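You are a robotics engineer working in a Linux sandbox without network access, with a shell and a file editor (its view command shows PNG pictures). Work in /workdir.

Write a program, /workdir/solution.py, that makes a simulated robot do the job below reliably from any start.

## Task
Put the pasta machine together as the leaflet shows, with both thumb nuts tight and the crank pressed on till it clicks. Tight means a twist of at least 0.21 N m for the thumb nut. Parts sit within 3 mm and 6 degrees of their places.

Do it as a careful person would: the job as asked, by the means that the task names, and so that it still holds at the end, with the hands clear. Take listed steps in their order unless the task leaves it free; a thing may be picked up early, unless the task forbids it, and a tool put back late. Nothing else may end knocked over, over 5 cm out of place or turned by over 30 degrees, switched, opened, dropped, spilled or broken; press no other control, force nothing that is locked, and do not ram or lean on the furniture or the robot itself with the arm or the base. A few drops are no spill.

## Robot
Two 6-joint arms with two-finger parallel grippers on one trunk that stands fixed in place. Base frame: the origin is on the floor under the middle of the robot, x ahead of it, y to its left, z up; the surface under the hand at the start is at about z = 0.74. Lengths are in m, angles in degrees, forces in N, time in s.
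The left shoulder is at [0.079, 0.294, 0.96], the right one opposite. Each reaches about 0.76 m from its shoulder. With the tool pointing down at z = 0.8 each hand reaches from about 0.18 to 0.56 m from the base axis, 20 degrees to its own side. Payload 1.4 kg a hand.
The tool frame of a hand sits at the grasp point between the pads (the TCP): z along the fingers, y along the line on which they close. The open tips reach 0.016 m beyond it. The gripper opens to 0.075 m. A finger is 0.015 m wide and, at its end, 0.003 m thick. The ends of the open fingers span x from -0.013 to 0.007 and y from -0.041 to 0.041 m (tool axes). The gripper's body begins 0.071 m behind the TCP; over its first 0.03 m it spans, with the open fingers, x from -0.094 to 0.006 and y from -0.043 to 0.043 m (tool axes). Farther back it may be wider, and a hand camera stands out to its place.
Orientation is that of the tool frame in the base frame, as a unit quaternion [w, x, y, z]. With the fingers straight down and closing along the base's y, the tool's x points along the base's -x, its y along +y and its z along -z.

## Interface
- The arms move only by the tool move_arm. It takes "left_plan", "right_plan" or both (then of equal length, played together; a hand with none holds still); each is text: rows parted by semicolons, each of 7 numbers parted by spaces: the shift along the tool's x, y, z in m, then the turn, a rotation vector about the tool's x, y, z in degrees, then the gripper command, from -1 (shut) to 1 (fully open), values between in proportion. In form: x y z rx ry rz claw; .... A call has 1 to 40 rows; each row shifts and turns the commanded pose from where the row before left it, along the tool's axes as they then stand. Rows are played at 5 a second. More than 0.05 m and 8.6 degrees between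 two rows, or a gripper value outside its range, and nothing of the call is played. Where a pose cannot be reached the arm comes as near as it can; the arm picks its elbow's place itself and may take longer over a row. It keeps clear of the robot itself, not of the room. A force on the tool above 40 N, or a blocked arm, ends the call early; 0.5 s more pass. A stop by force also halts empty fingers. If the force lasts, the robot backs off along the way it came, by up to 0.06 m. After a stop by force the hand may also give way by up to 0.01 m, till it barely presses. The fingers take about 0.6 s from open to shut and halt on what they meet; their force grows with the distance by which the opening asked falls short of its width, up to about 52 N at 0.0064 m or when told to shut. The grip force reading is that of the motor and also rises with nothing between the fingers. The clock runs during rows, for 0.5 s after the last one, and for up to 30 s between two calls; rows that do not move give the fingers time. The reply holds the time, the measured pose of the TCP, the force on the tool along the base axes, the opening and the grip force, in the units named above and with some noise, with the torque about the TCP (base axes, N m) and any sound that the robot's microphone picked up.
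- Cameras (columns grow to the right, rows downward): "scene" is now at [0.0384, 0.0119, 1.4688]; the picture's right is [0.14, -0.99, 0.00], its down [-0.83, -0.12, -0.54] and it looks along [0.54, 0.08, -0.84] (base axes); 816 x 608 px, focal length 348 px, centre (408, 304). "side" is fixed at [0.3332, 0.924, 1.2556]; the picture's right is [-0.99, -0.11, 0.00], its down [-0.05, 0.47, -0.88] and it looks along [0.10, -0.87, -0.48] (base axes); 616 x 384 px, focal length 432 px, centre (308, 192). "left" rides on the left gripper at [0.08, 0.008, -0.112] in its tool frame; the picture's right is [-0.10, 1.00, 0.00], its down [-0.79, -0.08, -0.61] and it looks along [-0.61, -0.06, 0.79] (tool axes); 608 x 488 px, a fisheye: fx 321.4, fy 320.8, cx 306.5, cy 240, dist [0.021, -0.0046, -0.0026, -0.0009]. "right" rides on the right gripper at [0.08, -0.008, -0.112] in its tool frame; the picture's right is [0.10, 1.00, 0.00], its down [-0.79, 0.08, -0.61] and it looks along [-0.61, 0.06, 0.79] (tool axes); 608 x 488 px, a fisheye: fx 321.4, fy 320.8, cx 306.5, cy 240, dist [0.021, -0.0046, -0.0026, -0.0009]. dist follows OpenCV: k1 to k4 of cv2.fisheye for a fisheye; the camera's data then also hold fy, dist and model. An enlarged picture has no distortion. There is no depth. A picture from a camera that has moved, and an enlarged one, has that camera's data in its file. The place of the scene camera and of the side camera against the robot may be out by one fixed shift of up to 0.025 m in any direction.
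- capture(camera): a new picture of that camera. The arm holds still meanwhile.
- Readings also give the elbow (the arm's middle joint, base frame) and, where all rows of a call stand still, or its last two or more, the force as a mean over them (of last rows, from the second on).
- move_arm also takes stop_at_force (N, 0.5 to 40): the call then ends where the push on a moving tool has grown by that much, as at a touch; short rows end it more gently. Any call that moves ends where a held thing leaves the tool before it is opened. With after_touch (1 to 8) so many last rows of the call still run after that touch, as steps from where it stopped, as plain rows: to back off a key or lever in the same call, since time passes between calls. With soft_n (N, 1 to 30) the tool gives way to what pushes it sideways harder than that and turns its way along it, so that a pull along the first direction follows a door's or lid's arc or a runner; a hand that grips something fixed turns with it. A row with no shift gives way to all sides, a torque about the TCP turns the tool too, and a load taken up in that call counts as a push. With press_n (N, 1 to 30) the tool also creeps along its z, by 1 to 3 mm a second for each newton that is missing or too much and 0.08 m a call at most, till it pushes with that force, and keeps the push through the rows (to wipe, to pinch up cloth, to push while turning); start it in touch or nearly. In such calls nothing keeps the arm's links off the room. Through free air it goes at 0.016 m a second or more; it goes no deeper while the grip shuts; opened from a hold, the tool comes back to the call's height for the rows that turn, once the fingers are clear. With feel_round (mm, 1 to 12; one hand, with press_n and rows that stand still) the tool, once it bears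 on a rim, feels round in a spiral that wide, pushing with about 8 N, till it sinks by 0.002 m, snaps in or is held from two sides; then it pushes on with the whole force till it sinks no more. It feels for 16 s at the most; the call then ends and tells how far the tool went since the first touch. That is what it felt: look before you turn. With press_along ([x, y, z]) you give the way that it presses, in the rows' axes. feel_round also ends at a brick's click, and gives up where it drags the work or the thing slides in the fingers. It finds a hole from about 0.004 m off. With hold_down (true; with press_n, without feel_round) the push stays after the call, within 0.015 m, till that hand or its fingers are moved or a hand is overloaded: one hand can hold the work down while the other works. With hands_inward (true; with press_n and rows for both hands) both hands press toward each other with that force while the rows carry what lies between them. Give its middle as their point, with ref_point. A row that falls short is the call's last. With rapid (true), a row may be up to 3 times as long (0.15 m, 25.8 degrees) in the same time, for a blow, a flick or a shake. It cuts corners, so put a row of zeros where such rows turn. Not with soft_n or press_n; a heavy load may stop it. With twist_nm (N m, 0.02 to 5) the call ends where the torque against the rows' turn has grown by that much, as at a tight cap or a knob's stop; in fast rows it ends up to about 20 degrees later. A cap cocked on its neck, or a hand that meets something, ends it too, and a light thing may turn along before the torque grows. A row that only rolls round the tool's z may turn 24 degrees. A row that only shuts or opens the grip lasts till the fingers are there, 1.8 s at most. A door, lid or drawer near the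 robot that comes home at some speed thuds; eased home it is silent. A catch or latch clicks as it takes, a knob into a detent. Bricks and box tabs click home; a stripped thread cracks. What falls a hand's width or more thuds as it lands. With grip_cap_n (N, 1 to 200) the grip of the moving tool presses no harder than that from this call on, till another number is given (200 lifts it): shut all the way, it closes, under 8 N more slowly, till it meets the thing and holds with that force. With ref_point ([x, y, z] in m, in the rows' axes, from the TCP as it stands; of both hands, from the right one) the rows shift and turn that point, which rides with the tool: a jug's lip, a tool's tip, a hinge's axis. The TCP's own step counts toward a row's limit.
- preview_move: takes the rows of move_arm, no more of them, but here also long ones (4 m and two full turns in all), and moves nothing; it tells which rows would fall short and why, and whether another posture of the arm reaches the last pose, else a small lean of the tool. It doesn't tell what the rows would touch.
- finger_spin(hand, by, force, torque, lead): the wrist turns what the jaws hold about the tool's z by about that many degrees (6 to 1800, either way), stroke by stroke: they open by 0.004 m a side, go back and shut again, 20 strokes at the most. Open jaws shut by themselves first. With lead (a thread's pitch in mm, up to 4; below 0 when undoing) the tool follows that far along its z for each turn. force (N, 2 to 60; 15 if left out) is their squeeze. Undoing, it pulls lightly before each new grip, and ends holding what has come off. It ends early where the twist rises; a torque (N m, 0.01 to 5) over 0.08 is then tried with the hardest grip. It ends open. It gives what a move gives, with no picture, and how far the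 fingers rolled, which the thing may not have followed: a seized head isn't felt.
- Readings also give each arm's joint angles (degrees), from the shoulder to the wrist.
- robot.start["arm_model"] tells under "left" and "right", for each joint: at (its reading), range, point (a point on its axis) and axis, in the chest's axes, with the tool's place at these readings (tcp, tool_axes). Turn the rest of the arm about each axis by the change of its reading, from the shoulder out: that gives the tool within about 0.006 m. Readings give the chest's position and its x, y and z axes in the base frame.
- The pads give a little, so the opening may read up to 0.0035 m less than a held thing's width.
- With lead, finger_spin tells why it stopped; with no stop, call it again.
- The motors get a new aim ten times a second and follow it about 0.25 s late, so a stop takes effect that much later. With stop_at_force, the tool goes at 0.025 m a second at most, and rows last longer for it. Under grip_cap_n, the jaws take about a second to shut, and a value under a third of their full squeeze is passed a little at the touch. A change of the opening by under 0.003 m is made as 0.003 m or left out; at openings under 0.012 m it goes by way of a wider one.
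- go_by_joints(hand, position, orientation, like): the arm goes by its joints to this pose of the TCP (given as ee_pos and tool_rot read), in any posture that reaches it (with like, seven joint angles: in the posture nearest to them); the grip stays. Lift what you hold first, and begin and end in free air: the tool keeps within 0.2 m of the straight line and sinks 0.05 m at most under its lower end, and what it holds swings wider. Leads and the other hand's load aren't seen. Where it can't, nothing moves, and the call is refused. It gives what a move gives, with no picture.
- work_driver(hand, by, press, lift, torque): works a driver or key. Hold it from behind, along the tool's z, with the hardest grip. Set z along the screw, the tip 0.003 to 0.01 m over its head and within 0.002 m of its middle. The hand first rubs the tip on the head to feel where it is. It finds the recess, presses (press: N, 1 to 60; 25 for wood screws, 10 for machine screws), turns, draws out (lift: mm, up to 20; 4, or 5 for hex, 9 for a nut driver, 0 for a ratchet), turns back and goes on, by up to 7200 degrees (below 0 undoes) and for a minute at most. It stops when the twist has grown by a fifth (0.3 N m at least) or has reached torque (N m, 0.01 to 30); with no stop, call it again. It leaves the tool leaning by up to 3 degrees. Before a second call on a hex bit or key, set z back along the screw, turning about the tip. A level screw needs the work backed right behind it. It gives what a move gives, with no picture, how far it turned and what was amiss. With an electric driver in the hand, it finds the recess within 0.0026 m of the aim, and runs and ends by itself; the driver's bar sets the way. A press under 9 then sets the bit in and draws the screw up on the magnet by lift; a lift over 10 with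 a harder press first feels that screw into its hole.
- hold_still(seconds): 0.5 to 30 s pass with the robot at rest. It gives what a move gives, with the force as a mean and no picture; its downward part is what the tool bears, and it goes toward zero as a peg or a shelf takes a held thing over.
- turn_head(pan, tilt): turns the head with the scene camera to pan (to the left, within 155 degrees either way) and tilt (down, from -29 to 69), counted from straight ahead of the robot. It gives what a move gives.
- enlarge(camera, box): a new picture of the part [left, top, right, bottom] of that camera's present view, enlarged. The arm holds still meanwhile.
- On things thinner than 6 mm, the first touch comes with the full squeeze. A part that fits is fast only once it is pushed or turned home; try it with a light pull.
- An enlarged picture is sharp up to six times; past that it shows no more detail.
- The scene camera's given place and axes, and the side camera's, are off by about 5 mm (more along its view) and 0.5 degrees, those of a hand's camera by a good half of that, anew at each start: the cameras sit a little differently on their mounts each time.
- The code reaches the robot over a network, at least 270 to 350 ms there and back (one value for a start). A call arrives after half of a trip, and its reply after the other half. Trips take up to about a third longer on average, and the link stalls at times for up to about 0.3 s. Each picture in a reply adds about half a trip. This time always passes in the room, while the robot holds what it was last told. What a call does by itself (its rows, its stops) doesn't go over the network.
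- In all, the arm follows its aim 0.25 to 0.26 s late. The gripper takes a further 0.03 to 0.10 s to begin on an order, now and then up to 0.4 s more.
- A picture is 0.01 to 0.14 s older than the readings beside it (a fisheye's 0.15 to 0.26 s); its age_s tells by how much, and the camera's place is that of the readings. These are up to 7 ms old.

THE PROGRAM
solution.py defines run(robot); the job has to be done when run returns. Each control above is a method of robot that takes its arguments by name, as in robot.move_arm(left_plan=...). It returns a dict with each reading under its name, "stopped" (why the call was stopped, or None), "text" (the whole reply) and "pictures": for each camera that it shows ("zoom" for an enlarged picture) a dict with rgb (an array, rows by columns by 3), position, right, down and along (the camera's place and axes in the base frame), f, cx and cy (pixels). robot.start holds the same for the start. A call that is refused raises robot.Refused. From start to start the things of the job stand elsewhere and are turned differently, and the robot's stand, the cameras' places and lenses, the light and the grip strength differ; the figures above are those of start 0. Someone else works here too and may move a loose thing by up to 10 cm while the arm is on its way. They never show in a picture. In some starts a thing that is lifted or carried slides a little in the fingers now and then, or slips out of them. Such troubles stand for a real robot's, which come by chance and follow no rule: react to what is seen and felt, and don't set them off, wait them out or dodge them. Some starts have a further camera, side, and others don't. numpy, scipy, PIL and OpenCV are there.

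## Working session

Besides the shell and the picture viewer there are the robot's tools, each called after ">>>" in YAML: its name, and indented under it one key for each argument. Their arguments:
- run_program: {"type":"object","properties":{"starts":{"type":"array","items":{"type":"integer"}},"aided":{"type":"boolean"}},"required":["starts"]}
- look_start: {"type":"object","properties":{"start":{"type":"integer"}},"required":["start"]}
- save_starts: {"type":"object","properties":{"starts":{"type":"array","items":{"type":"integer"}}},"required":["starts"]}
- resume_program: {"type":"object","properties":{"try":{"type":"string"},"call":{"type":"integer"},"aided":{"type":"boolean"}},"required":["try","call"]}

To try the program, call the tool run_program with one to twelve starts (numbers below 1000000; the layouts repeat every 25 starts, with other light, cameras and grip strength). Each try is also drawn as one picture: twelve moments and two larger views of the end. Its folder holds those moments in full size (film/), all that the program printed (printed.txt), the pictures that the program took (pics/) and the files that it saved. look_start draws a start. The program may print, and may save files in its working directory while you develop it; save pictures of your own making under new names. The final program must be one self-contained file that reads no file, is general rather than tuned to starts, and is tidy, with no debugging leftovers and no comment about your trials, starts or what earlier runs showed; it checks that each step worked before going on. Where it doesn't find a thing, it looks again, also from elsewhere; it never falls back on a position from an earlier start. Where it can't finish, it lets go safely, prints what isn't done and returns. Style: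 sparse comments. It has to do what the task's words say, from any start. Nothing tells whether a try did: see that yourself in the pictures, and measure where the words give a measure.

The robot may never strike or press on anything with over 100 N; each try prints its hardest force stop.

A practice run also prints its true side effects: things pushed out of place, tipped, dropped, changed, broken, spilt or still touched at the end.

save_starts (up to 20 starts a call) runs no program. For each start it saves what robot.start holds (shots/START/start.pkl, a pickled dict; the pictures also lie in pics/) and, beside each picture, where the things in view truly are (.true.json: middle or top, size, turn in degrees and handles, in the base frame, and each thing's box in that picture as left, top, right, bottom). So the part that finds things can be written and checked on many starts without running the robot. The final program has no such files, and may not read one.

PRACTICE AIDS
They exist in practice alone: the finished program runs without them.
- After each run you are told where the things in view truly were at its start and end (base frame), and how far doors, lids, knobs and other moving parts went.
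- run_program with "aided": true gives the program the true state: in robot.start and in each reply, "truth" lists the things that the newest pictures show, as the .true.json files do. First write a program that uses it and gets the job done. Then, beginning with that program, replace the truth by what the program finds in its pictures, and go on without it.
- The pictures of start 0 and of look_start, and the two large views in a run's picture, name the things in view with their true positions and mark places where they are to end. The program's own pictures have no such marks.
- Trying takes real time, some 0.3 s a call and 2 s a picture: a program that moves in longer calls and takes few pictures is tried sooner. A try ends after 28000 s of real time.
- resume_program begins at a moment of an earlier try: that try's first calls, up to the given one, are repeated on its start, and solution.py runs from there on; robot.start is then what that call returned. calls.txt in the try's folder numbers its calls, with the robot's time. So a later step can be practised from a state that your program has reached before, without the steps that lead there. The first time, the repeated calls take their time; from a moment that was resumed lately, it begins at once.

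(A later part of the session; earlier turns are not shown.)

```bash
cd /workdir; cat src/50_scene.py src/90_job.py
```

```text
# ---------------------------------------------------------------- what is where

PARTS = {"guard": 1, "grooved roller": 2, "feed table": 1, "keeper": 2, "drive roller": 1, "smooth roller": 1,
         "block": 4, "gear": 4, "crank": 1, "nut": 2}
FRAME, STAND = SHAPES["frame"], (SHAPES["stand"], np.eye(4))


class Part:
    """A part at a pose, checked if a hand's camera gave it; once it is fitted, seat is its pose in the frame."""

    def __init__(self, kind, M, merit=1.0):
        self.kind, self.pose, self.merit, self.checked, self.seat = kind, M, merit, False, None

    @property
    def body(self):
        return self.kind.shape, self.pose

    @property
    def middle(self):
        return apply(self.pose, self.kind.shape.middle)


def circle(centre, radius):
    return centre[:2] + radius * spin(2, np.arange(0, 360, 15))[:, :2, 0]


def within(ring, points):
    """Whether points lie in a convex polygon that runs anticlockwise."""
    inward = (np.roll(ring, -1, 0) - ring) @ [[0, 1], [-1, 0]]
    return np.all(points[..., :2] @ inward.T > (ring * inward).sum(1), axis=-1)


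def levelled(M):
    return pose(turn(Z, heading(M[:3, 0])), (*M[:2, 3], TABLE_Z))


def in_sight(bodies, eye, points):
    return trace(bodies, eye, unit(points - eye))[0] > np.linalg.norm(points - eye, axis=1)


def grid_over(points, step):
    """The points of a level grid over the extent of some others."""
    return np.stack(np.meshgrid(*map(np.arange, points.min(0)[:2], points.max(0)[:2], [step] * 2)), -1).reshape(-1, 2)


def stitch(link, points, zoom=4):
    """One sharp picture from the head of all that lies between some points, made of enlarged tiles."""
    picture = link.picture("scene")
    size, pixels = np.array(picture["rgb"].shape[1::-1]), View(picture).pixels(points)
    low, high = np.maximum(pixels.min(0), 0).astype(int), np.minimum(pixels.max(0), size).astype(int)
    image = cv2.resize(picture["rgb"][low[1]:high[1], low[0]:high[0]], None, fx=zoom, fy=zoom)
    whole = {"rgb": image, "f": zoom * picture["f"], "cx": zoom * (picture["cx"] - low[0]),
             "cy": zoom * (picture["cy"] - low[1]), **{k: picture[k] for k in ("position", "right", "down", "along")}}
    base, cuts = image.copy(), [np.linspace(a, b, int(np.ceil((b - a) * 3.6 / n)) + 1) for a, b, n in zip(low, high, size)]
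    for (left, right), (top, bottom) in itertools.product(*(zip(c, c[1:]) for c in cuts)):
        tile = link.picture("scene", np.clip([left - 1, top - 1, right + 1, bottom + 1], 0, np.tile(size, 2)))
        k = whole["f"] / tile["f"]
        A = np.c_[k * np.eye(2), [whole[c] - 0.5 - k * (tile[c] - 0.5) for c in ("cx", "cy")]]
        under = cv2.warpAffine(base, A, tile["rgb"].shape[1::-1], flags=cv2.WARP_INVERSE_MAP, borderMode=cv2.BORDER_REPLICATE)
        gain = np.median(((under[::4, ::4] + 1.0) / (tile["rgb"][::4, ::4] + 1.0)).reshape(-1, 3), 0)
        cv2.warpAffine(np.uint8(np.clip(tile["rgb"] * gain, 0, 255)), A, image.shape[1::-1], image,
                       cv2.INTER_LINEAR, cv2.BORDER_TRANSPARENT)
    return whole


class Scene:
    def __init__(self):
        self.frame, self.eye, self.white, self.bench, self.region = [None] * 5
        self.mats, self.fixtures, self.parts, self.phantoms, self.failures = [], [STAND], [], [], []
        self.cloth, self.bare, self.cradles = np.zeros((0, 3)), None, []

    def floor(self, xy, inset=0.0):
        xy = np.asarray(xy)[..., :2]
        on = [np.all(np.abs((xy - M[:2, 3]) @ M[:2, :2]) < SHAPES["mat"].hi[:2] - inset, axis=-1) for M in self.mats]
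        return np.where(np.any(on, axis=0), MAT_Z, TABLE_Z)

    def gap_under(self, kind, M):
        """How far a part seems to lie above what it rests on, if the arm's own error can account for that."""
        skin = apply(M, kind.shape.skin())
        height = (skin[:, 2] - self.floor(skin, 4 * MM)).min()
        height -= kind.lift * (height > kind.lift - 4.5 * MM)
        return height * (-8 * MM < height < 5 * MM)

    def set_frame(self, F):
        self.frame = levelled(F)
        for part in self.fitted():
            part.pose = self.frame @ part.seat

    def fitted(self):
        return [part for part in self.parts if part.seat is not None]

    def machine(self, F, without=None):
        """The frame with the parts that sit squarely in it as one shape, and the other fitted parts as bodies."""
        parts = [part for part in self.fitted() if part is not without]
        square = [part for part in parts if part.kind.name not in ("gear", "nut", "crank")]
        solids = [Moved(solid, part.seat[:3, 3]) for part in square for solid in part.kind.shape.solids]
        return Shape(FRAME.solids + solids), [(part.kind.shape, F @ part.seat) for part in parts if part not in square]

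    def loose(self, kind=None):
        return [part for part in self.parts if part.seat is None and kind in (None, part.kind)]

    def bodies(self, *without):
        frame = [] if self.frame is None else [(FRAME, self.frame)]
        return [*frame, *self.fixtures, *(part.body for part in self.parts if part not in without)]

    def points(self, centre, *without, near=0.075, far=0.32):
        """Points on everything round a place: dense near it, sparse farther off."""
        return gather(self.bodies(*without), centre, near, far, self.cloth)

    def shunned(self, tools):
        """The cost of tool poses for being like ones that have failed."""
        costs = np.zeros(len(tools))
        for T in self.failures:
            apart = np.linalg.norm((tools - T)[:, :3] * [1, 1, 1, 25], axis=(1, 2))
            costs += 6 * (1 - ramp(apart, 0.2, 0.9))
        return costs

    def find_bench(self, picture):
        """Finds the frame, the leaflet and the mats in a picture from the head."""
        view = View(picture)
        centre = view.on_plane(view.centre, MAT_Z)[0, :2]
        view.white = self.white = mat_colour(view, centre, [STAND])
        frames = search(view, KINDS["frame"], 1, circle(centre, 0.6), lambda xy: TABLE_Z, [STAND], 2)
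        if not frames or frames[0][0] < 0.25:
            return False
        self.frame, self.fixtures = levelled(frames[0][1]), [STAND]
        leaflets = search(view, KINDS["leaflet"], 1, circle(2 * centre, 0.7), lambda xy: TABLE_Z, self.bodies(), 2)
        self.fixtures += [(SHAPES["leaflet"], M) for merit, M in leaflets[:1] if merit > 0.4]
        mats = find_mats(view, self.frame[:2, 3], self.bodies())
        self.mats = sorted((M for _, M in mats), key=lambda M: heading(M[:3, 3]))
        self.bench = turn(Z, heading(self.mats[1][:3, 3] - self.mats[0][:3, 3]) - 90)
        self.region = self.outline((0.06, 0.15), 0.15)
        return min(score for score, _ in mats) > 0.55

    def outline(self, before, beyond):
        """The rectangle round both mats, widened on its near and right sides and on the other two."""
        corners = np.vstack([apply(inv(self.bench) @ M, SHAPES["mat"].corners) for M in self.mats])[:, :2]
        (x0, y0), (x1, y1) = corners.min(0) - before, corners.max(0) + beyond
        return np.array([(x0, y0), (x1, y0), (x1, y1), (x0, y1)]) @ self.bench[:2, :2].T

    def level(self, view):
        """Sets the head camera right by the frame, which stands flat on the table."""
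        found = refine(view, FRAME, self.frame, (15, 15, 15, 1, 1, 2), self.fixtures, 0.02, 4 * MM).pose
        self.frame = levelled(found)
        self.eye = self.frame @ inv(found) @ view.pose
        right = view.placed(self.eye)

        def carried(shape, M, blur):
            M = pose(M, right.on_plane(view.pixels(M[:3, 3]), TABLE_Z)[0])
            return fit(right, shape, M, (4, 4, 0.3, 0.2, 0.2, 1), [STAND, (FRAME, self.frame)], blur).pose

        self.mats = [levelled(carried(SHAPES["mat"], M, 3 * MM)) for M in self.mats]
        self.fixtures[1:] = [(shape, carried(shape, M, 5 * MM)) for shape, M in self.fixtures[1:]]

    def read(self, view, arms):
        """Finds the frame and the loose parts anew in a sharp picture from the head."""
        if self.eye is None:
            self.level(view)
        view, before, self.parts = view.placed(self.eye), self.loose(), self.fitted()
        self.sight_frame(view)
        for name, count in PARTS.items():
            self.parts += [p for p in before if p.kind.name == name and p.checked and self.unmoved(view, p, arms)]
            count -= sum(part.kind.name == name for part in self.parts)
            if count > 0:
                self.collect(view, KINDS[name], count, arms, [p.pose for p in before if p.kind.name == name])
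        self.map_table(view, arms)
        self.cradles = self.cradles or [(part.kind, part.pose) for part in self.parts if part.kind.lift]
        show_survey(self, view)  #dev

    def unmoved(self, view, part, others):
        """Whether a picture shows a part where it was, or cannot show that place."""
        known = [*self.bodies(), *others]
        shown = in_sight(known, view.pose[:3, 3], apply(part.pose, part.kind.shape.skin()))
        return shown.mean() < 0.6 or seen_again(view, *part.body, known)[1] is part.pose

    def sight_frame(self, view):
        machine, others = self.machine(self.frame)
        found = refine(view, machine, self.frame, (20, 20, 0.5, 0.2, 0.2, 8), self.fixtures + others, 0.03, 4 * MM)
        if found.support < 0.35:
            frames = search(view, KINDS["frame"], 1, self.region, lambda xy: TABLE_Z, self.fixtures, 1)
            found = found._replace(pose=frames[0][1]) if frames and frames[0][0] > 0.2 else found
        self.set_frame(found.pose)

    def collect(self, view, kind, count, others, hints):
        """Adds the best finds of a kind; the more often they have proved false, the clearer they must be."""
        found = search(view, kind, count, self.region, self.floor, [*self.bodies(), *others], 8, hints, partial(self.trust, kind))
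        least = min(0.17 + 0.04 * sum(kind is other for other, _ in self.phantoms), 0.29)
        self.parts += [Part(kind, M, merit) for merit, M in found[:count] if merit > least]

    def off_mats(self, points):
        return np.min([SHAPES["mat"].distance(apply(inv(M), points)) for M in self.mats], 0)

    def trust(self, kind, M):
        """A find counts for less far from the mats, and where a hand has looked for it in vain."""
        middle = apply(M, kind.shape.middle)
        vain = sum(kind is other and norm(middle - place) < 0.015 for other, place in self.phantoms)
        return (1 - 0.25 * ramp(self.off_mats([middle])[0], 0.03, 0.15)) * 0.5 ** vain * plausibility(kind.shape, M) ** 2

    def map_table(self, view, arms):
        """Notes where the cloth lies, and where the table is bare and level."""
        grain, small = 2 * MM, view.halved(2)
        points, colours, seen = plan_view(small, self.region.mean(0), 0.7, grain, self.bodies() + arms)
        inside = [within(ring, points) for ring in (self.outline((0, 0.35), 0.3), self.outline((-0.005, 0.04), 0.04))]
        logs = np.log(colours / view.white + 0.1)
        blue = (seen & inside[0] & (logs[..., 2] - logs[..., 0] > 0.4))[::4, ::4]
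        self.cloth = np.vstack([points[::4, ::4][blue] + height * Z for height in (0.005, 0.025)])
        busy = np.abs(cv2.GaussianBlur(logs, (0, 0), 0.8) - cv2.GaussianBlur(logs, (0, 0), 4)).max(2) > 0.13
        step = cv2.morphologyEx(np.float32(self.floor(points)), cv2.MORPH_GRADIENT, np.ones((3, 3))) > MM
        self.bare = (seen & inside[1] & ~busy & ~step, points[0, 0, :2], grain)

    def bare_room(self, without, avoid):
        """A function that tells how far points lie inside the bare stretches of the table."""
        bare, origin, grain = self.bare

        def cells(xy):
            return tuple(np.clip((xy[..., :2] - origin) / grain + 0.5, 0, len(bare) - 1).astype(int).T[::-1])

        bare = np.uint8(bare)
        bare[cells(gather([body for body in self.bodies(without) if body is not STAND], self.frame[:3, 3], 0, 1))] = 0
        margin = apply(self.frame, Box((-150, 150), (-115, 115), (0, 1), RED).skin(3 * MM))
        bare[cells(margin)] = 0
        for place in avoid:
            cv2.circle(bare, [int(v) for v in cells(place)[::-1]], int(0.12 / grain), 0, -1)
        room = cv2.distanceTransform(bare, cv2.DIST_L2, 5) * grain
        return lambda xy: room[cells(xy)].T


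def gather(bodies, centre, near, far, extra=np.zeros((0, 3))):
    found = [extra[np.linalg.norm(extra - centre, axis=1) < far]]
    for shape, M in bodies:
        distance = shape.bound.distance(apply(inv(M), [centre]))[0]
        for spacing, low, high in ((3 * MM, 0, near), (10 * MM, near, far)):
            if distance < high:
                points = apply(M, shape.skin(spacing * (1 + (shape.size > 0.4))))
                distances = np.linalg.norm(points - centre, axis=1)
                found.append(points[(distances >= low) & (distances < high) & (points[:, 2] > TABLE_Z + MM)])
    return np.vstack(found)
# ---------------------------------------------------------------- the job

class Job(Fitter):
    def __init__(self, robot):
        super().__init__(robot)
        self.steps, self.surveyed, self.placed = rated_steps(), False, False
        self.gears = [seat for seat in itertools.chain(*self.steps) if seat.kind.name == "gear"]

    def open_seats(self):
        return [[seat for seat in step if not seat.fast] for step in self.steps if not all(seat.fast for seat in step)]

    def empty_seats(self):
        return [seat for step in self.steps for seat in step if seat.part is None]

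    def place_frame(self):
        """Slides the frame to where the hands can best reach the seats that are still empty."""
        for _ in range(6):
            slides = Slides(self.scene, self.arms)
            leg = next(slides.legs(slides.best(self.empty_seats())), None)
            if leg is None:
                break
            self.pull(*leg)
            mark(self, "pulled")  #dev
        self.placed = True

    def goal(self, seat, part):
        """The ways to hold a part before its seat, with regard to what stands round the frame."""
        scene = self.scene
        options, away = seat.options.moved(scene.frame), scene.frame[:3, :3] @ seat.run_up
        around = [*scene.fixtures, *(other.body for other in scene.loose() if other is not part)]
        points = gather(around, apply(scene.frame, seat.pose[:3, 3]), 0, 0.27, scene.cloth)
        room = np.minimum(*(clearance(shift(k * away) @ options.tools, options.widths, options.widths, points) for k in (0, 1)))
        options.costs = options.costs + room_costs(room, 8 * MM) + scene.shunned(options.tools)
        if seat.kind.name != "crank":
            return options.rate(self.arms, away)
        points = scene.points(apply(scene.frame, seat.pose[:3, 3]), part)
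        free = [[lowered(arm, options.tools, options.parts, tilt, 1, points)[1] for tilt in TILTS] for arm in self.arms]
        return options.rate(self.arms, away, 5 * ~np.any(free, 1))

    def carry(self, part, start, leg, seat=None, goal=None):
        arm, tool = self.arms[leg.hold[0]], start.tools[start.best(leg.hold)]
        try:
            self.take(arm, part, leg.hold[1], tool)
            mark(self, "taken")  #dev
            onward = leg.depot or goal
            option = onward.best(leg.hold)
            tool = onward.tools[option]
            self.lay(arm, onward.parts[option]) if leg.depot else self.mount(arm, seat, option)
        except Trouble:
            self.scene.failures.append(tool)
            raise
        mark(self, "laid" if leg.depot else seat.label)  #dev

    def advance(self, seats):
        """Takes the part that has the least choice of these seats, and fits it or lays it down on its way there."""
        scene, plans = self.scene, []
        for part in scene.loose():
            goals = [(seat, self.goal(seat, part)) for seat in seats if seat.kind is part.kind]
            if goals:
                start = takings(scene, self.arms, part)
                costs = np.array([(start.holds + goal.holds).min() for _, goal in goals])
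                plans.append(((min(np.sum(costs < RELAY + 3), 3), costs.min()), part, start, goals))
        plans.sort(key=lambda plan: plan[0])
        for _, part, start, goals in plans:
            leg = first_leg(scene, self.arms, part, start.holds, np.min([goal.holds for _, goal in goals], 0))
            if np.isfinite(leg.cost):
                seat, goal = min(goals, key=lambda entry: entry[1].holds[leg.hold])
                note("plan", seat.label, part.middle, leg.cost, leg.hold, leg.depot is not None)  #dev
                return self.carry(part, start, leg, seat, goal)
        for _, part, _, _ in plans:
            if not part.checked:
                return self.examine(part)
        for _, part, start, _ in plans:
            if not np.isfinite(start.holds.min()) and self.free(part):
                return
        unseen = [seat.kind for seat in seats if not scene.loose(seat.kind)]
        if unseen:
            return self.hunt(unseen[0])
        self.placed = False
        for _, part, _, _ in plans:
            part.checked = False
        raise Trouble(f"no way to fit the {seats[0].label}")

    def free(self, part):
        """Lays another part aside that keeps the hands from this one, or else drags this one within their reach."""
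        scene = self.scene
        for other in sorted(scene.loose(), key=lambda other: norm(other.middle - part.middle))[1:5]:
            without = copy.copy(scene)
            without.parts = [p for p in scene.parts if p is not other]
            if np.isfinite(takings(without, self.arms, part).holds.min()):
                start = takings(scene, self.arms, other)
                goal = np.min([self.goal(seat, other).holds for seat in self.empty_seats() if seat.kind is other.kind], 0)
                leg = leg_aside(scene, self.arms, other, start.holds, goal, [part.middle])
                note("aside", other.kind.name, leg.cost, leg.hold)  #dev
                if np.isfinite(leg.cost):
                    self.carry(other, start, leg)
                    return True
        raking = best_rake(scene, self.arms, part)
        if raking:
            self.rake(*raking)
        return bool(raking)

    def proceed(self):
        """Does the next thing that the state of the job asks for."""
        seats = self.open_seats()[0]
        slack = [seat for seat in seats if seat.part]
        for arm in self.arms:
            if arm.load:
                return self.put_back(arm)
        if not self.surveyed:
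            self.survey()
            self.surveyed = True
        for arm in self.arms:
            if not arm.calibrated:
                self.calibrate(arm)
                mark(self, "calibrated")  #dev
        if not self.placed:
            self.place_frame()
        elif self.gears and any(seat.kind.name == "guard" for seat in seats):
            self.nudge(self.gears.pop())
        elif not slack:
            self.advance(seats)
        elif slack[0].kind.name == "nut":
            self.tighten(slack[0])
            mark(self, "tightened")  #dev
        else:
            self.press(slack[0])

    def assemble(self):
        setbacks, left = 0, None
        while self.open_seats() and setbacks < 12:
            try:
                self.proceed()
            except Exception as trouble:
                print(f"Setback: {trouble}.")
                note("SETBACK", trouble if isinstance(trouble, Trouble) else __import__("traceback").format_exc())  #dev
                setbacks, self.surveyed = setbacks + 1, False
            if left != sum(map(len, self.open_seats())):
                setbacks, left = 0, sum(map(len, self.open_seats()))

    def retire(self):
        """Lays down what is held and takes the hands away."""
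        for arm in self.arms:
            for action in (self.put_back, self.put_back, self.set_down, self.park):
                try:
                    if arm.load or action == self.park:
                        action(arm)
                except Exception as trouble:
                    print(f"Setback: {trouble}.")


def run(robot):
    job = Job(robot)
    job.assemble()
    job.retire()
    undone = [seat.label for seat in itertools.chain(*job.open_seats())]
    print("Not done: " + ", ".join(undone) + "." if undone else "The pasta machine is assembled.")
```

```bash
cd /workdir; cat src/25_search.py src/75_hands.py
```

```text
# ---------------------------------------------------------------- searching a picture

def covered(view, bodies, margin=0):
    mask = np.zeros(view.image.shape[:2], np.uint8)
    for shape, M in bodies:
        for solid in shape.solids:
            corners = view.pixels(apply(M, list(itertools.product(*zip(solid.lo - margin, solid.hi + margin)))))
            if np.abs(corners).max() < 2e4:
                cv2.fillConvexPoly(mask, cv2.convexHull(np.round(corners).astype(np.int32)), 1)
    return mask


def on_a_line(field, peak, size):
    """Whether a peak of a field is only a bit of some long edge."""
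    reach = spin(2, np.arange(180))[:, None, :2, 0] * np.linspace(-2.5, 2.5, 30)[:, None] * size
    x, y = np.clip(np.int32(peak + reach), 0, np.array(field.shape[::-1]) - 1).T
    return field[y, x].min(0).max() > 0.4 * field[peak[::-1]]


def seeds(view, kind, region, floor, known):
    """The pixels within a region of the table that look most like a part of this kind, the likeliest first."""
    size = kind.shape.size
    ring = view.pixels(np.c_[region, np.full(len(region), MAT_Z)])
    scale = view.scale(view.on_plane(np.array(view.image.shape[1::-1]) / 2, MAT_Z)[0])
    level = max(0, int(round(np.log2(size * scale / 45))))
    small, width = view.halved(level), size * scale / 2 ** level
    free = cv2.fillPoly(np.zeros(small.image.shape[:2], np.uint8), [np.int32(ring.clip(-2e4, 2e4) / 2 ** level)], 1)
    free = np.float32(free > covered(small, known, MM))
    like, girth, logs = small.like(kind.colour), kind.girth * width / size, np.log(small.image + 20)
    coloured = cv2.GaussianBlur(like * free, (0, 0), girth / 3) - 0.8 * cv2.GaussianBlur(like, (0, 0), girth)
    ground = np.log(cv2.medianBlur(np.uint8(small.image), 2 * int(1.5 * girth) + 1) + np.float32(20))
    odd = cv2.GaussianBlur(np.float32(ramp(np.abs(logs - ground).max(2), 0.1, 0.3)) * free, (0, 0), girth / 3)
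    free *= 1 - 0.8 * ramp(cv2.GaussianBlur(small.like(CLOTH), (0, 0), girth / 2), 0.05, 0.25)
    fields = [field * free for field in (coloured * (0.3 + odd), odd * (0.3 + cv2.GaussianBlur(like, (0, 0), girth / 3)))]
    whole = [field.copy() for field in fields]
    pixels = np.stack(np.meshgrid(*(np.arange(0, n, 4) for n in free.shape[::-1])), -1)
    mats = np.float32(floor(small.on_plane(pixels.reshape(-1, 2), MAT_Z)) > np.full(pixels[..., 0].size, TABLE_Z))
    mats = cv2.resize(mats.reshape(pixels.shape[:2]), free.shape[::-1])
    odd = np.float32(ramp(np.abs(logs - np.median(logs[mats > 0.5], 0)).max(2), 0.08, 0.25)) if mats.max() > 0.5 else mats
    fields.append(cv2.GaussianBlur(odd * free * cv2.erode(mats, np.ones((7, 7))), (0, 0), girth / 2))
    for i in itertools.islice(itertools.cycle(range(3)), 200):
        _, value, _, peak = cv2.minMaxLoc(fields[i])
        lined = i < 2 and on_a_line(whole[i], peak, width)
        for field in fields[:2 if lined else 3]:
            cv2.circle(field, peak, int(girth) + 1, 0, -1)
        if value > 0.02 and not lined:
            yield np.array(peak) * 2.0 ** level


def lying(kind, R, xy, floor):
    """The pose of a part that lies turned by R with its middle over xy; floor gives the height under points."""
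    skin = apply(R, kind.shape.skin(kind.shape.size / 12) - kind.shape.middle)
    return shift(*xy, kind.lift + np.max(floor(xy + 0.8 * skin[:, :2]) - skin[:, 2])) @ R @ shift(-kind.shape.middle)


def lying_at(view, kind, R, pixel, floor):
    M = lying(kind, R, view.on_plane(pixel, MAT_Z + kind.girth / 2)[0, :2], floor)
    return lying(kind, R, view.on_plane(pixel, apply(M, kind.shape.middle)[2])[0, :2], floor)


def agreement(view, shape, M, others):
    """How much of a shape shows, and how well the colours there suit its materials and differ from those round it."""
    points, middle = apply(M, shape.skin(shape.size / 16)), apply(M, shape.middle)
    pixels = view.pixels(points + 0.1 * (middle - points))
    pixels = pixels[view.shows(pixels)]
    _, _, material, owner = trace([(shape, M), *others], view.pose[:3, 3], view.rays(pixels))
    mine = (owner == 0) & (material != HOLE)
    shown = ramp(mine.sum() / len(points), 0.3, 0.75)
    if not shown:
        return 0.0
    colours, material = view.colours(pixels[mine]) / view.white, material[mine]
    rim = outline(view, shape, M)
    outside = np.vstack([rim.pixels + side * rim.normals * 3 * MM * view.scale(middle) for side in SIDES])
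    outside = outside[trace([(shape, M)], view.pose[:3, 3], view.rays(outside))[3] < 0][::2]
    if not len(outside):
        return 0.0
    apart = np.abs(np.log(colours[::2, None] + 0.2) - np.log(view.colours(outside) / view.white + 0.2)).max(2)
    distinct = ramp(np.mean(ramp(np.percentile(apart, 25, axis=1), 0.04, 0.14)), 0.1, 0.55)
    suited = np.mean([max(likeness(colours[material == m], m, view.glare).mean(), (0.7 if view.glare else 0.3) * (m in (*SHINY, WOOD)))
                      for m in set(material)])
    return float(shown * (0.2 + 0.8 * distinct * suited))


def plausibility(shape, M):
    """Any dark strip looks like an overturned keeper."""
    return 0.85 if shape is SHAPES["keeper"] and M[2, 2] < 0.5 else 1


def merit_of(view, shape, found, others):
    return found.all_round * agreement(view, shape, found.pose, others) * plausibility(shape, found.pose)


def overlaps(shape, M, bodies):
    skin = apply(M, shape.skin())
    depths = (-other.distance(apply(inv(N), skin)) for other, N in bodies)
    return any(np.mean(depth > -0.5 * MM) > 0.15 or np.mean(depth > 3 * MM) > 0.03 for depth in depths)


def identify(view, kind, pixel, floor, others, tilt=8, slanted=False):
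    """The pose that best explains the picture round a pixel, with its merit."""
    shape, trials = kind.shape, []
    view, ray = view.cropped(pixel, 1.1 * shape.size * view.scale(view.on_plane(pixel, MAT_Z)[0]) + 20), view.rays(pixel)
    pixel = view.pixels(view.pose[:3, 3] + ray)[0]
    near = [(s, M) for s, M in others if norm(view.pixels(apply(M, s.middle))[0] - pixel)
            < 0.6 * (s.size + shape.size) * view.scale(apply(M, s.middle))]
    for R in kind.slants(300) if slanted else kind.attitudes(6 if shape.size > 4 * kind.girth else 12):
        M, score = slide(view, shape, lying_at(view, kind, R, pixel, floor), 0.35 * shape.size, near)
        trials.append((score, R, M))
    trials.sort(key=lambda trial: -trial[0])
    trials = trials[:12] if slanted else trials[:3] + [
        t for rest in kind.rests for t in [t for t in trials if angle(t[1][2, :3], rest[2, :3]) < 1][:1 + view.glare]]
    best = (0.0, None)
    for _, R, M in {trial[0]: trial for trial in trials}.values():
        M = lying_at(view, kind, R, view.pixels(apply(M, shape.middle))[0], floor)
        found = fit(view, shape, M, (30, 30, 3, tilt, tilt, 15), near, blur=shape.size / 35, finest=shape.size / 300)
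        merit = merit_of(view, shape, found, near)
        if merit > best[0] and not overlaps(shape, found.pose, near):
            best = (merit, found.pose)
    return best


def mistaken(view, kind, merit, M, floor, others):
    """Whether what looks like a gear is rather a nut, or the other way round."""
    rival = KINDS.get({"gear": "nut", "nut": "gear"}.get(kind.name))
    return bool(rival) and identify(view, rival, view.pixels(apply(M, kind.shape.middle))[0], floor, others)[0] > merit + 0.03


def seen_again(view, shape, M, known):
    """The merit of a pose that a part had before, and its pose now: the same one if it seems not to have moved."""
    again = refine(view, shape, M, (2, 2, 1, 2, 2, 2), known, 4 * MM)
    moved = np.linalg.norm(apply(again.pose, shape.corners) - apply(M, shape.corners), axis=1).max()
    merit = merit_of(view, shape, again, known)
    return (merit + 0.08, M) if moved < 5 * MM and merit > 0.17 else (merit, again.pose)


def search(view, kind, count, region, floor, known, tilt=8, hints=(), trust=lambda M: 1):
    """Poses for parts of a kind, the best first, each with its merit; hints are poses that they had before."""
    shape, found = kind.shape, [seen_again(view, kind.shape, M, known) for M in hints]

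    def distinct():
        kept = []
        for merit, M in sorted(((merit * trust(M), M) for merit, M in found if merit > 0), key=lambda f: -f[0]):
            middle = apply(M, shape.middle)
            apart = [np.cross(apply(N, shape.middle) - middle, unit(middle - view.pose[:3, 3])) for _, N in kept]
            if all(norm(v) > 0.55 * kind.girth for v in apart) and not overlaps(shape, M, [(shape, N) for _, N in kept]):
                kept.append((merit, M))
        return kept

    for pixel in itertools.islice(seeds(view, kind, region, floor, known), 6 * count + 15):
        sure = [(shape, M) for merit, M in distinct() if merit > 0.45]
        if len(sure) >= count:
            break
        if trace(sure, view.pose[:3, 3], view.rays(pixel))[3][0] < 0:
            merit, M = identify(view, kind, pixel, floor, known, tilt)
            found += [] if 0.15 < merit < 0.45 and mistaken(view, kind, merit, M, floor, known) else [(merit, M)]
    return distinct()


def plan_view(view, centre, half, grain, hidden):
    """Points of a grid on the mats' level, the colour at each, and whether it can be seen."""
    axis = np.arange(-half, half, grain)
    points = np.stack(np.meshgrid(centre[0] + axis, centre[1] + axis, [MAT_Z]), -1)[:, :, 0]
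    pixels = view.pixels(points.reshape(-1, 3)).reshape(*points.shape[:2], 2)
    blocked = cv2.remap(covered(view, hidden), pixels.astype(np.float32), None, cv2.INTER_NEAREST)
    return points, view.colours(pixels), view.shows(pixels) & (blocked == 0)


def mat_colour(view, centre, hidden):
    """The mats are the least red stretch of the table."""
    _, colours, seen = plan_view(view, centre, 0.5, 0.01, hidden)
    colours = colours[seen] + 3
    colours = colours[np.abs(np.log(colours[:, 1] / np.median(colours[:, 1])) - 0.1) < 0.5]
    order = np.argsort(colours[:, 0] * np.maximum(1, colours[:, 2] / colours[:, 1]) ** 3 / colours[:, 1])
    return np.float32(np.median(colours[order[:len(order) // 12]], 0) - 3)


def find_mats(view, centre, hidden):
    grain, shape = 4 * MM, SHAPES["mat"]
    points, colours, seen = plan_view(view, centre, 0.75, grain, hidden)
    like = np.float32(np.where(seen, likeness(colours / view.white, MAT), 0.4))
    offsets = np.stack(np.meshgrid(*[np.arange(-62, 63) * grain] * 2), -1)
    scores = []
    for yaw in range(0, 180, 3):
        out = (np.abs(offsets @ turn(Z, yaw)[:2, :2]) - shape.hi[:2]).max(-1)
        inside, rim, band = out < 0, (out < 0) & (out > -0.016), (out > 0) & (out < 0.016)
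        scores.append(cv2.filter2D(like, -1, np.float32(inside / inside.sum() + rim / rim.sum() - 2 * band / band.sum())))
    best, mats = np.max(scores, 0) * (np.linalg.norm(points[..., :2] - centre, axis=-1) < 0.55), []
    for _ in range(2):
        peak = np.unravel_index(best.argmax(), best.shape)
        M = pose(turn(Z, 3 * np.argmax([s[peak] for s in scores])), (*points[peak][:2], TABLE_Z))
        mats.append((float(best[peak]), fit(view, shape, M, (4, 4, 2, 0.5, 0.5, 2), hidden, blur=4 * MM).pose))
        best[np.linalg.norm(points - points[peak], axis=-1) < 0.3] = 0
    return mats
# ---------------------------------------------------------------- taking, laying down, and sliding the frame

Load = namedtuple("Load", "part pose width grip origin")


def padded(shape, M, margin):
    return apply(M, shape.corners + margin * np.sign(shape.corners - shape.middle))


def in_view(view, shape, M, near, others):
    """How much of a shape's outline, as the bodies near it leave it, is not hidden by the others too."""
    return len(outline(view, shape, M, near + others).points) / max(len(outline(view, shape, M, near).points), 1)


def spiral(number, normal=Z):
    """Points of an even spiral in the plane through y across a normal."""
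    return np.sqrt(number) * (np.cross(normal, Y) * np.cos(2.4 * number) + Y * np.sin(2.4 * number))


class Handler(Mover):
    def neighbours(self, part, radius=0.16):
        return [(shape, M) for shape, M in self.scene.bodies(part)
                if shape.bound.distance(apply(inv(M), [part.middle]))[0] < radius]

    def spot(self, arm, part):
        """Looks at a loose part from the hand, corrects its pose, and tells whether it was there."""
        kind, shape, scene = part.kind, part.kind.shape, self.scene
        view, hand = arm.look(padded(shape, part.pose, 0.012))
        others = [hand, *self.neighbours(part)]
        self.balance(arm, view, [part.body, *others])
        found = refine(view, shape, part.pose, (12, 12, 2, 6, 6, 8), others, 0.018, enough=0.55)
        merit, M = merit_of(view, shape, found, others), found.pose
        pixel = view.pixels(apply(M, shape.middle))[0]
        for enough, tilt, slanted, margin in ((0.7, 8, False, 0.07), (0.5, 15, True, 0.12)):
            if merit < enough:
                rival, N = identify(view, kind, pixel, scene.floor, others, tilt, slanted)
                merit, M = (rival, N) if rival > merit + margin else (merit, M)
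        show("spot", view, [(shape, M)], others, kind.name, merit, found.support, (apply(M, shape.middle) - part.middle) / MM, gap(kind.nearest(M, part.pose), part.pose)[1])  #dev
        there = merit > kind.least and not (merit < 0.45 and mistaken(view, kind, merit, M, scene.floor, others))
        part.checked = there and merit > kind.least + 0.12
        if there:
            ray = apply(M, shape.middle) - view.pose[:3, 3]
            part.pose, part.merit = shift(ray * scene.gap_under(kind, M) / -4 / ray[2]) @ kind.nearest(M, part.pose), merit
        if not part.checked:
            scene.phantoms.append((kind, part.middle))
        return there

    def examine(self, part):
        """Takes a close look at a loose part from where it is best seen."""
        points = apply(part.pose, part.kind.shape.corners) * (1, 1, 0) + (0, 0, part.middle[2])
        arm, _ = self.vantage(points + 3 * MM * unit(points - part.middle), np.ones(len(points)))
        if arm and not self.spot(arm, part):
            raise Trouble(f"the {part.kind.name} is not where it was seen")
        part.checked = True

    def scan(self, arm, kind, points):
        """The parts of a kind that a hand's camera shows round some points; unclear ones get a look from elsewhere."""
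        scene = self.scene
        view, hand = arm.look(points)
        self.balance(arm, view, [hand, *scene.bodies()])
        found = search(view, kind, 1, circle(points.mean(0), 0.15), scene.floor, [hand, *scene.bodies()])
        found = [Part(kind, M, merit) for merit, M in found[:2] if merit > 0.7 * kind.least]
        show("hunt", view, [part.body for part in found], [hand], kind.name, points.mean(0), [part.merit for part in found])  #dev
        for part in [part for part in found if self.spot(arm, part)]:
            first = part.merit
            with suppress(Trouble):
                if first < kind.least + 0.3:
                    self.examine(part)
                part.merit += (first - part.merit) / 3
                yield part

    def hunt(self, kind):
        """Looks for a part with the hands' cameras, first where the head's view is blocked."""
        scene, doubtful = self.scene, []
        cells = grid_over(scene.region, 0.025)
        cells = np.c_[cells, scene.floor(cells) + 0.01][within(scene.region, cells)]
        cells = cells[in_sight(scene.bodies(), np.r_[scene.region.mean(0), 9], cells)]
        needs = (1.06 - in_sight(scene.bodies(), scene.eye[:3, 3], cells)) * np.exp(-18 * scene.off_mats(cells))
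        near = np.linalg.norm(cells[:, None] - cells, axis=2) < 0.13
        for _ in range(30):
            patch, arm, seen = np.flatnonzero(near[np.argmax(near @ needs)]), None, False
            with suppress(Trouble):
                arm, seen = self.vantage(cells[patch], needs[patch])
            needs[patch] *= np.where(seen, 0.01, 0.3)
            for part in self.scan(arm, kind, cells[patch]) if arm else ():
                if part.merit > kind.least + 0.14:
                    return scene.parts.append(part)
                doubtful.append(part)
        if not doubtful:
            raise Trouble(f"no {kind.name} was found")
        scene.parts.append(max(doubtful, key=lambda part: part.merit * scene.trust(kind, part.pose)))

    def rake(self, arm, part, T, stroke):
        """Drags a part along the table with the shut finger tips on its top."""
        self.scene.failures.append(T)
        arm.set_opening(0)
        self.travel(arm, self.backed(arm, T, 0.04 * Z, 0), 3 * MM)
        arm.go(shift(0.01 * Z) @ T, 1.5 * MM)
        arm.touch(T, -Z, 3 * MM)
        start = arm.pose
        arm.bear(arm.q, -RAKING * Z)
        path = arm.straight(shift(stroke) @ start, 5 * MM, start)
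        stopped = arm.follow(path, [[(RAKING * (0.4 * unit(stroke) - Z), TIP)]] * len(path))
        note("raked", stopped, (start - T)[:3, 3] / MM, stroke / MM, (arm.pose - start)[:3, 3] / MM, arm.value("ft_force"))  #dev
        part.pose = shift((arm.pose - start)[:3, 3] * (1, 1, 0)) @ part.pose
        self.ease(arm, Z)
        self.examine(part)

    def ease(self, arm, away):
        arm.follow(np.linspace(arm.command - arm.sag, arm.q, 5)[1:])
        self.withdraw(arm, 0.035 * away)

    def take(self, arm, part, grip, T):
        """Looks at a part, takes it by the grip of this number near the tool pose T, and lifts it."""
        width = GRIPS[part.kind.name].widths[grip]
        arm.claw = 1.0
        self.travel(arm, self.backed(arm, T, -STAND_OFF * T[:3, 2], width + TAKE_GAP), 4 * MM)
        if not self.spot(arm, part):
            raise Trouble(f"the {part.kind.name} is not where it was seen")
        options = takings(self.scene, [arm], part)
        apart = np.linalg.norm((options.tools - T)[:, :3, :3], axis=(1, 2))
        costs = np.where((options.index == grip) & (apart < 0.6), options.rated[0] + 4 * apart, np.inf)
        if not np.isfinite(costs.min(initial=np.inf)) or gap(options.tools[costs.argmin()], T)[0] > 0.02:
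            raise Trouble(f"the {part.kind.name} lies otherwise than planned for")
        T, like = options.tools[costs.argmin()], options.parts[costs.argmin()]
        openings = np.minimum(width + TAKE_GAP + np.arange(0, 15, 2) * MM, FULL_GAP)
        tools, skin = np.array([T] * len(openings)), apply(part.pose, part.kind.shape.skin(2 * MM))
        rooms = [clearance(tools, openings, openings, points) for points in (skin, self.scene.points(part.middle, part))]
        arm.set_opening(openings[np.argmax(np.minimum(np.min(rooms, 0), 6 * MM))])
        arm.go(T @ shift(-0.022 * Z), 1.5 * MM)
        self.grasp(arm, part, T, width)
        part.pose, tool = like, arm.pose
        held = self.squared(inv(tool) @ like, inv(GRIPS[part.kind.name].tools[grip]))
        arm.load = Load(part, held, arm.opening, grip, like)
        self.withdraw(arm, LIFT * Z, 4 * MM)
        note("lifted", arm.opening / MM, arm.sag, arm.value("ft_force"))  #dev
        self.study_load(arm, first=True)
        M, skin = tool @ arm.load.pose, part.kind.shape.skin()
        arm.load = arm.load._replace(origin=shift(Z * (apply(like, skin)[:, 2].min() - apply(M, skin)[:, 2].min())) @ M)

    def grasp(self, arm, part, T, width):
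        arm.go(T, 1.2 * MM, 0.008)
        note("at grip", untwist(inv(T) @ arm.pose)[:3] / MM, arm.sag)  #dev
        arm.grip(0)
        note("gripped", arm.opening / MM, width / MM, untwist(inv(T) @ arm.pose)[:3] / MM)  #dev
        if not -5 * MM < arm.opening - width < 2.5 * MM:
            part.checked = False
            self.let_go(arm, width + TAKE_GAP)
            raise Trouble(f"the {part.kind.name} was not gripped")

    @staticmethod
    def squared(held, planned):
        """A part's pose in the hand, once the fingers have turned and centred it."""
        M = swing(held[:3, :3] @ planned[1, :3], Y) @ held
        return shift(-apply(M, inv(planned)[:3, 3])[1] * Y) @ M

    def check_load(self, arm):
        part = arm.load.part
        if arm.opening < arm.load.width - 3.5 * MM:
            arm.load = None
            self.scene.parts.remove(part)
            raise Trouble(f"the {part.kind.name} has slipped out of the hand")
        part.pose = arm.pose @ arm.load.pose

    def study_load(self, arm, view=None, bodies=(), first=False):
        """Measures how the part sits in the hand; its distance counts for less where it is partly hidden."""
        self.check_load(arm)
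        part, held = arm.load[:2]
        shape, hand = part.kind.shape, [(hand_shape(arm.opening), UPRIGHT)]
        view = view or arm.look(padded(shape, arm.pose @ held, 5 * MM))[0]
        view, others = view.placed(inv(arm.pose) @ view.pose), [(other, inv(arm.pose) @ M) for other, M in bodies]
        found = fit(view, shape, held, np.repeat([0.4, 0.7], 3), hand + others, 0.4 * MM)
        if first or found.support < 0.6:
            moved = refine(view, shape, held, (3, 1, 3, 2, 6, 2), hand + others, 6 * MM, MM, enough=0.55)
            found = moved if first or moved.support * moved.length > 1.3 * found.support * found.length + 3 else found
        M, middle, share = part.kind.nearest(found.pose, held), apply(held, shape.middle), in_view(view, shape, held, hand, others)
        change, ray = apply(M, shape.middle) - middle, unit(middle - view.pose[:3, 3])
        trust = 1 if first else share ** 2 if norm(np.cross(change, ray)) > 1.5 * MM else share ** 4 / 2
        show("held", view, [(shape, found.pose)], hand + others, part.kind.name, found.support, change / MM, np.degrees(logm(M @ inv(held))), share, trust)  #dev
        if found.support > 0.25:
            arm.load = arm.load._replace(pose=shift((min(trust, 1) - 1) * (change @ ray) * ray) @ M)
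        self.check_load(arm)

    def let_go(self, arm, opening, back=0.045):
        """Opens the hand and draws it back."""
        if arm.load:
            arm.load.part.pose = arm.pose @ arm.load.pose
        arm.load = None
        arm.grip(opening)
        self.withdraw(arm, -back * arm.pose[:3, 2])

    def lay(self, arm, M):
        """Lays the held part down at the pose M, or a little beside it if it comes to rest too high there."""
        part = arm.load.part
        self.travel(arm, self.backed(arm, M @ inv(arm.load.pose), LIFT * Z, arm.opening))
        self.study_load(arm)
        for misses in range(8):
            N = shift(1.6 * MM * spiral(misses)) @ M
            T = N @ inv(arm.load.pose)
            arm.go(shift(8 * MM * Z) @ T, 1.5 * MM, 0.012)
            arm.touch(T, -Z, 4 * MM)
            self.check_load(arm)
            note("laid", misses, (arm.pose - T)[:3, 3] / MM)  #dev
            if (arm.pose - T)[2, 3] < (3 if part.kind.round else 5 + misses) * MM:
                self.let_go(arm, arm.load.width + TAKE_GAP, STAND_OFF)
                part.pose = N
                return
        self.withdraw(arm, LIFT * Z)
        raise Trouble(f"the {part.kind.name} does not come to rest")

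    def put_back(self, arm):
        """Lays the held part down where it was taken from; if that fails, chooses a bare spot for the next try."""
        self.check_load(arm)
        part, _, _, grip, origin = arm.load
        try:
            self.lay(arm, origin)
        except Trouble:
            holds = np.full((len(self.arms), len(GRIPS[part.kind.name].costs)), np.inf)
            holds[self.arms.index(arm), grip] = 0
            leg = leg_aside(self.scene, self.arms, part, holds, holds, [origin[:3, 3]]) if arm.load else None
            if leg and np.isfinite(leg.cost):
                arm.load = arm.load._replace(origin=leg.depot.parts[leg.depot.best(leg.hold)])
            raise

    def set_down(self, arm):
        """Lowers the held part until it rests on something, and lets go."""
        T = arm.pose
        while T[2, 3] > TABLE_Z and (arm.pose - T)[2, 3] < 5 * MM and arm.solve(shift(-0.01 * Z) @ T)[1] > 1:
            T = shift(-0.01 * Z) @ T
            arm.follow(arm.joints([T]))
        self.let_go(arm, arm.load.width + TAKE_GAP)

    def check_frame(self, arm, reach=0.02):
        """Corrects the frame's pose by a picture from the hand."""
        view, hand = arm.look(padded(FRAME, self.scene.frame, 0))
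        found = self.sight(arm, view, hand, reach)
        show("frame", view, [(FRAME, found.pose)], [hand], found.support, gap(found.pose, self.scene.frame))  #dev
        if found.support < 0.3:
            raise Trouble("the frame is not where it was")
        self.scene.set_frame(found.pose)

    def pull(self, arm, hold, poses):
        """Grips a side plate and slides the frame through some poses."""
        scene = self.scene
        arm.claw = 1.0
        T = scene.frame @ hold
        self.travel(arm, self.backed(arm, T, 0.085 * Z, 0.034))
        self.check_frame(arm)
        T = scene.frame @ hold
        arm.set_opening(0.034)
        arm.go(shift(0.04 * Z) @ T, 3 * MM)
        arm.go(T, 2 * MM)
        arm.grip(0)
        try:
            if not 7 * MM < arm.opening < 15 * MM:
                raise Trouble("the frame was not gripped")
            self.drag(arm, poses, np.array([-np.sign(hold[0, 3]) * FRAME.hi[0], 0, 0]))
        finally:
            arm.follow([arm.q] * 2)
            arm.grip(0.034)
            self.withdraw(arm, 0.07 * Z)
        self.locate_frame()

    def drag(self, arm, poses, heel):
        """Takes most of the weight off the gripped side, so that the frame slides on its far edge, the heel."""
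        scene, held = self.scene, inv(arm.pose) @ self.scene.frame
        poses = [blend(poses[max(i - 1, 0)], poses[i + 1], 0.5) for i in range(1, len(poses) - 1)] + [poses[-1]]
        lift, pull, done, still = 11.0, 5.0, 0, 0
        for _ in range(2 * len(poses) + 6):
            chunk, before = np.array(poses[done:done + 3]), scene.frame
            moves = np.diff([apply(M, heel) for M in (before, *chunk)], axis=0)
            forces = [[(lift * Z, np.zeros(3)), (pull * move / max(norm(move), 0.01), apply(held, heel))] for move in moves]
            stopped = arm.follow(arm.joints(chunk @ inv(held)), forces)
            yaw = turn(Z, heading(arm.pose[:3, 1]) - heading(inv(held)[:3, 1]))
            scene.set_frame(shift(arm.pose[:3, 3]) @ yaw @ shift(-inv(held)[:3, 3]))
            rise = arm.pose[2, 3] - TABLE_Z - inv(held)[2, 3]
            lag = (apply(chunk[-1], heel) - apply(scene.frame, heel)) @ unit(moves[-1])
            distance, degrees = gap(scene.frame, chunk[-1])
            note("pulled", done, len(poses), distance / MM, degrees, rise / MM, lag / MM, lift, pull, arm.opening / MM, arm.value("ft_force"), stopped)  #dev
            still = still + 1 if norm(apply(before, heel) - apply(scene.frame, heel)) < MM else 0
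            if stopped or distance > 0.07 or still > 4:
                break
            lift = np.clip(lift + np.clip((3 * MM - rise) * 300, -2, 1), 5, 14)
            pull = np.clip(pull + 100 * lag, 2, 9)
            if done + 3 >= len(poses) and distance < 0.012 and degrees < 5:
                return
            done = min(done + (3 if distance < 0.025 and degrees < 15 else 2 if distance < 0.04 else 0), len(poses) - 1)
        if gap(scene.frame, poses[-1])[0] > 0.02:
            raise Trouble("the frame sticks")
```

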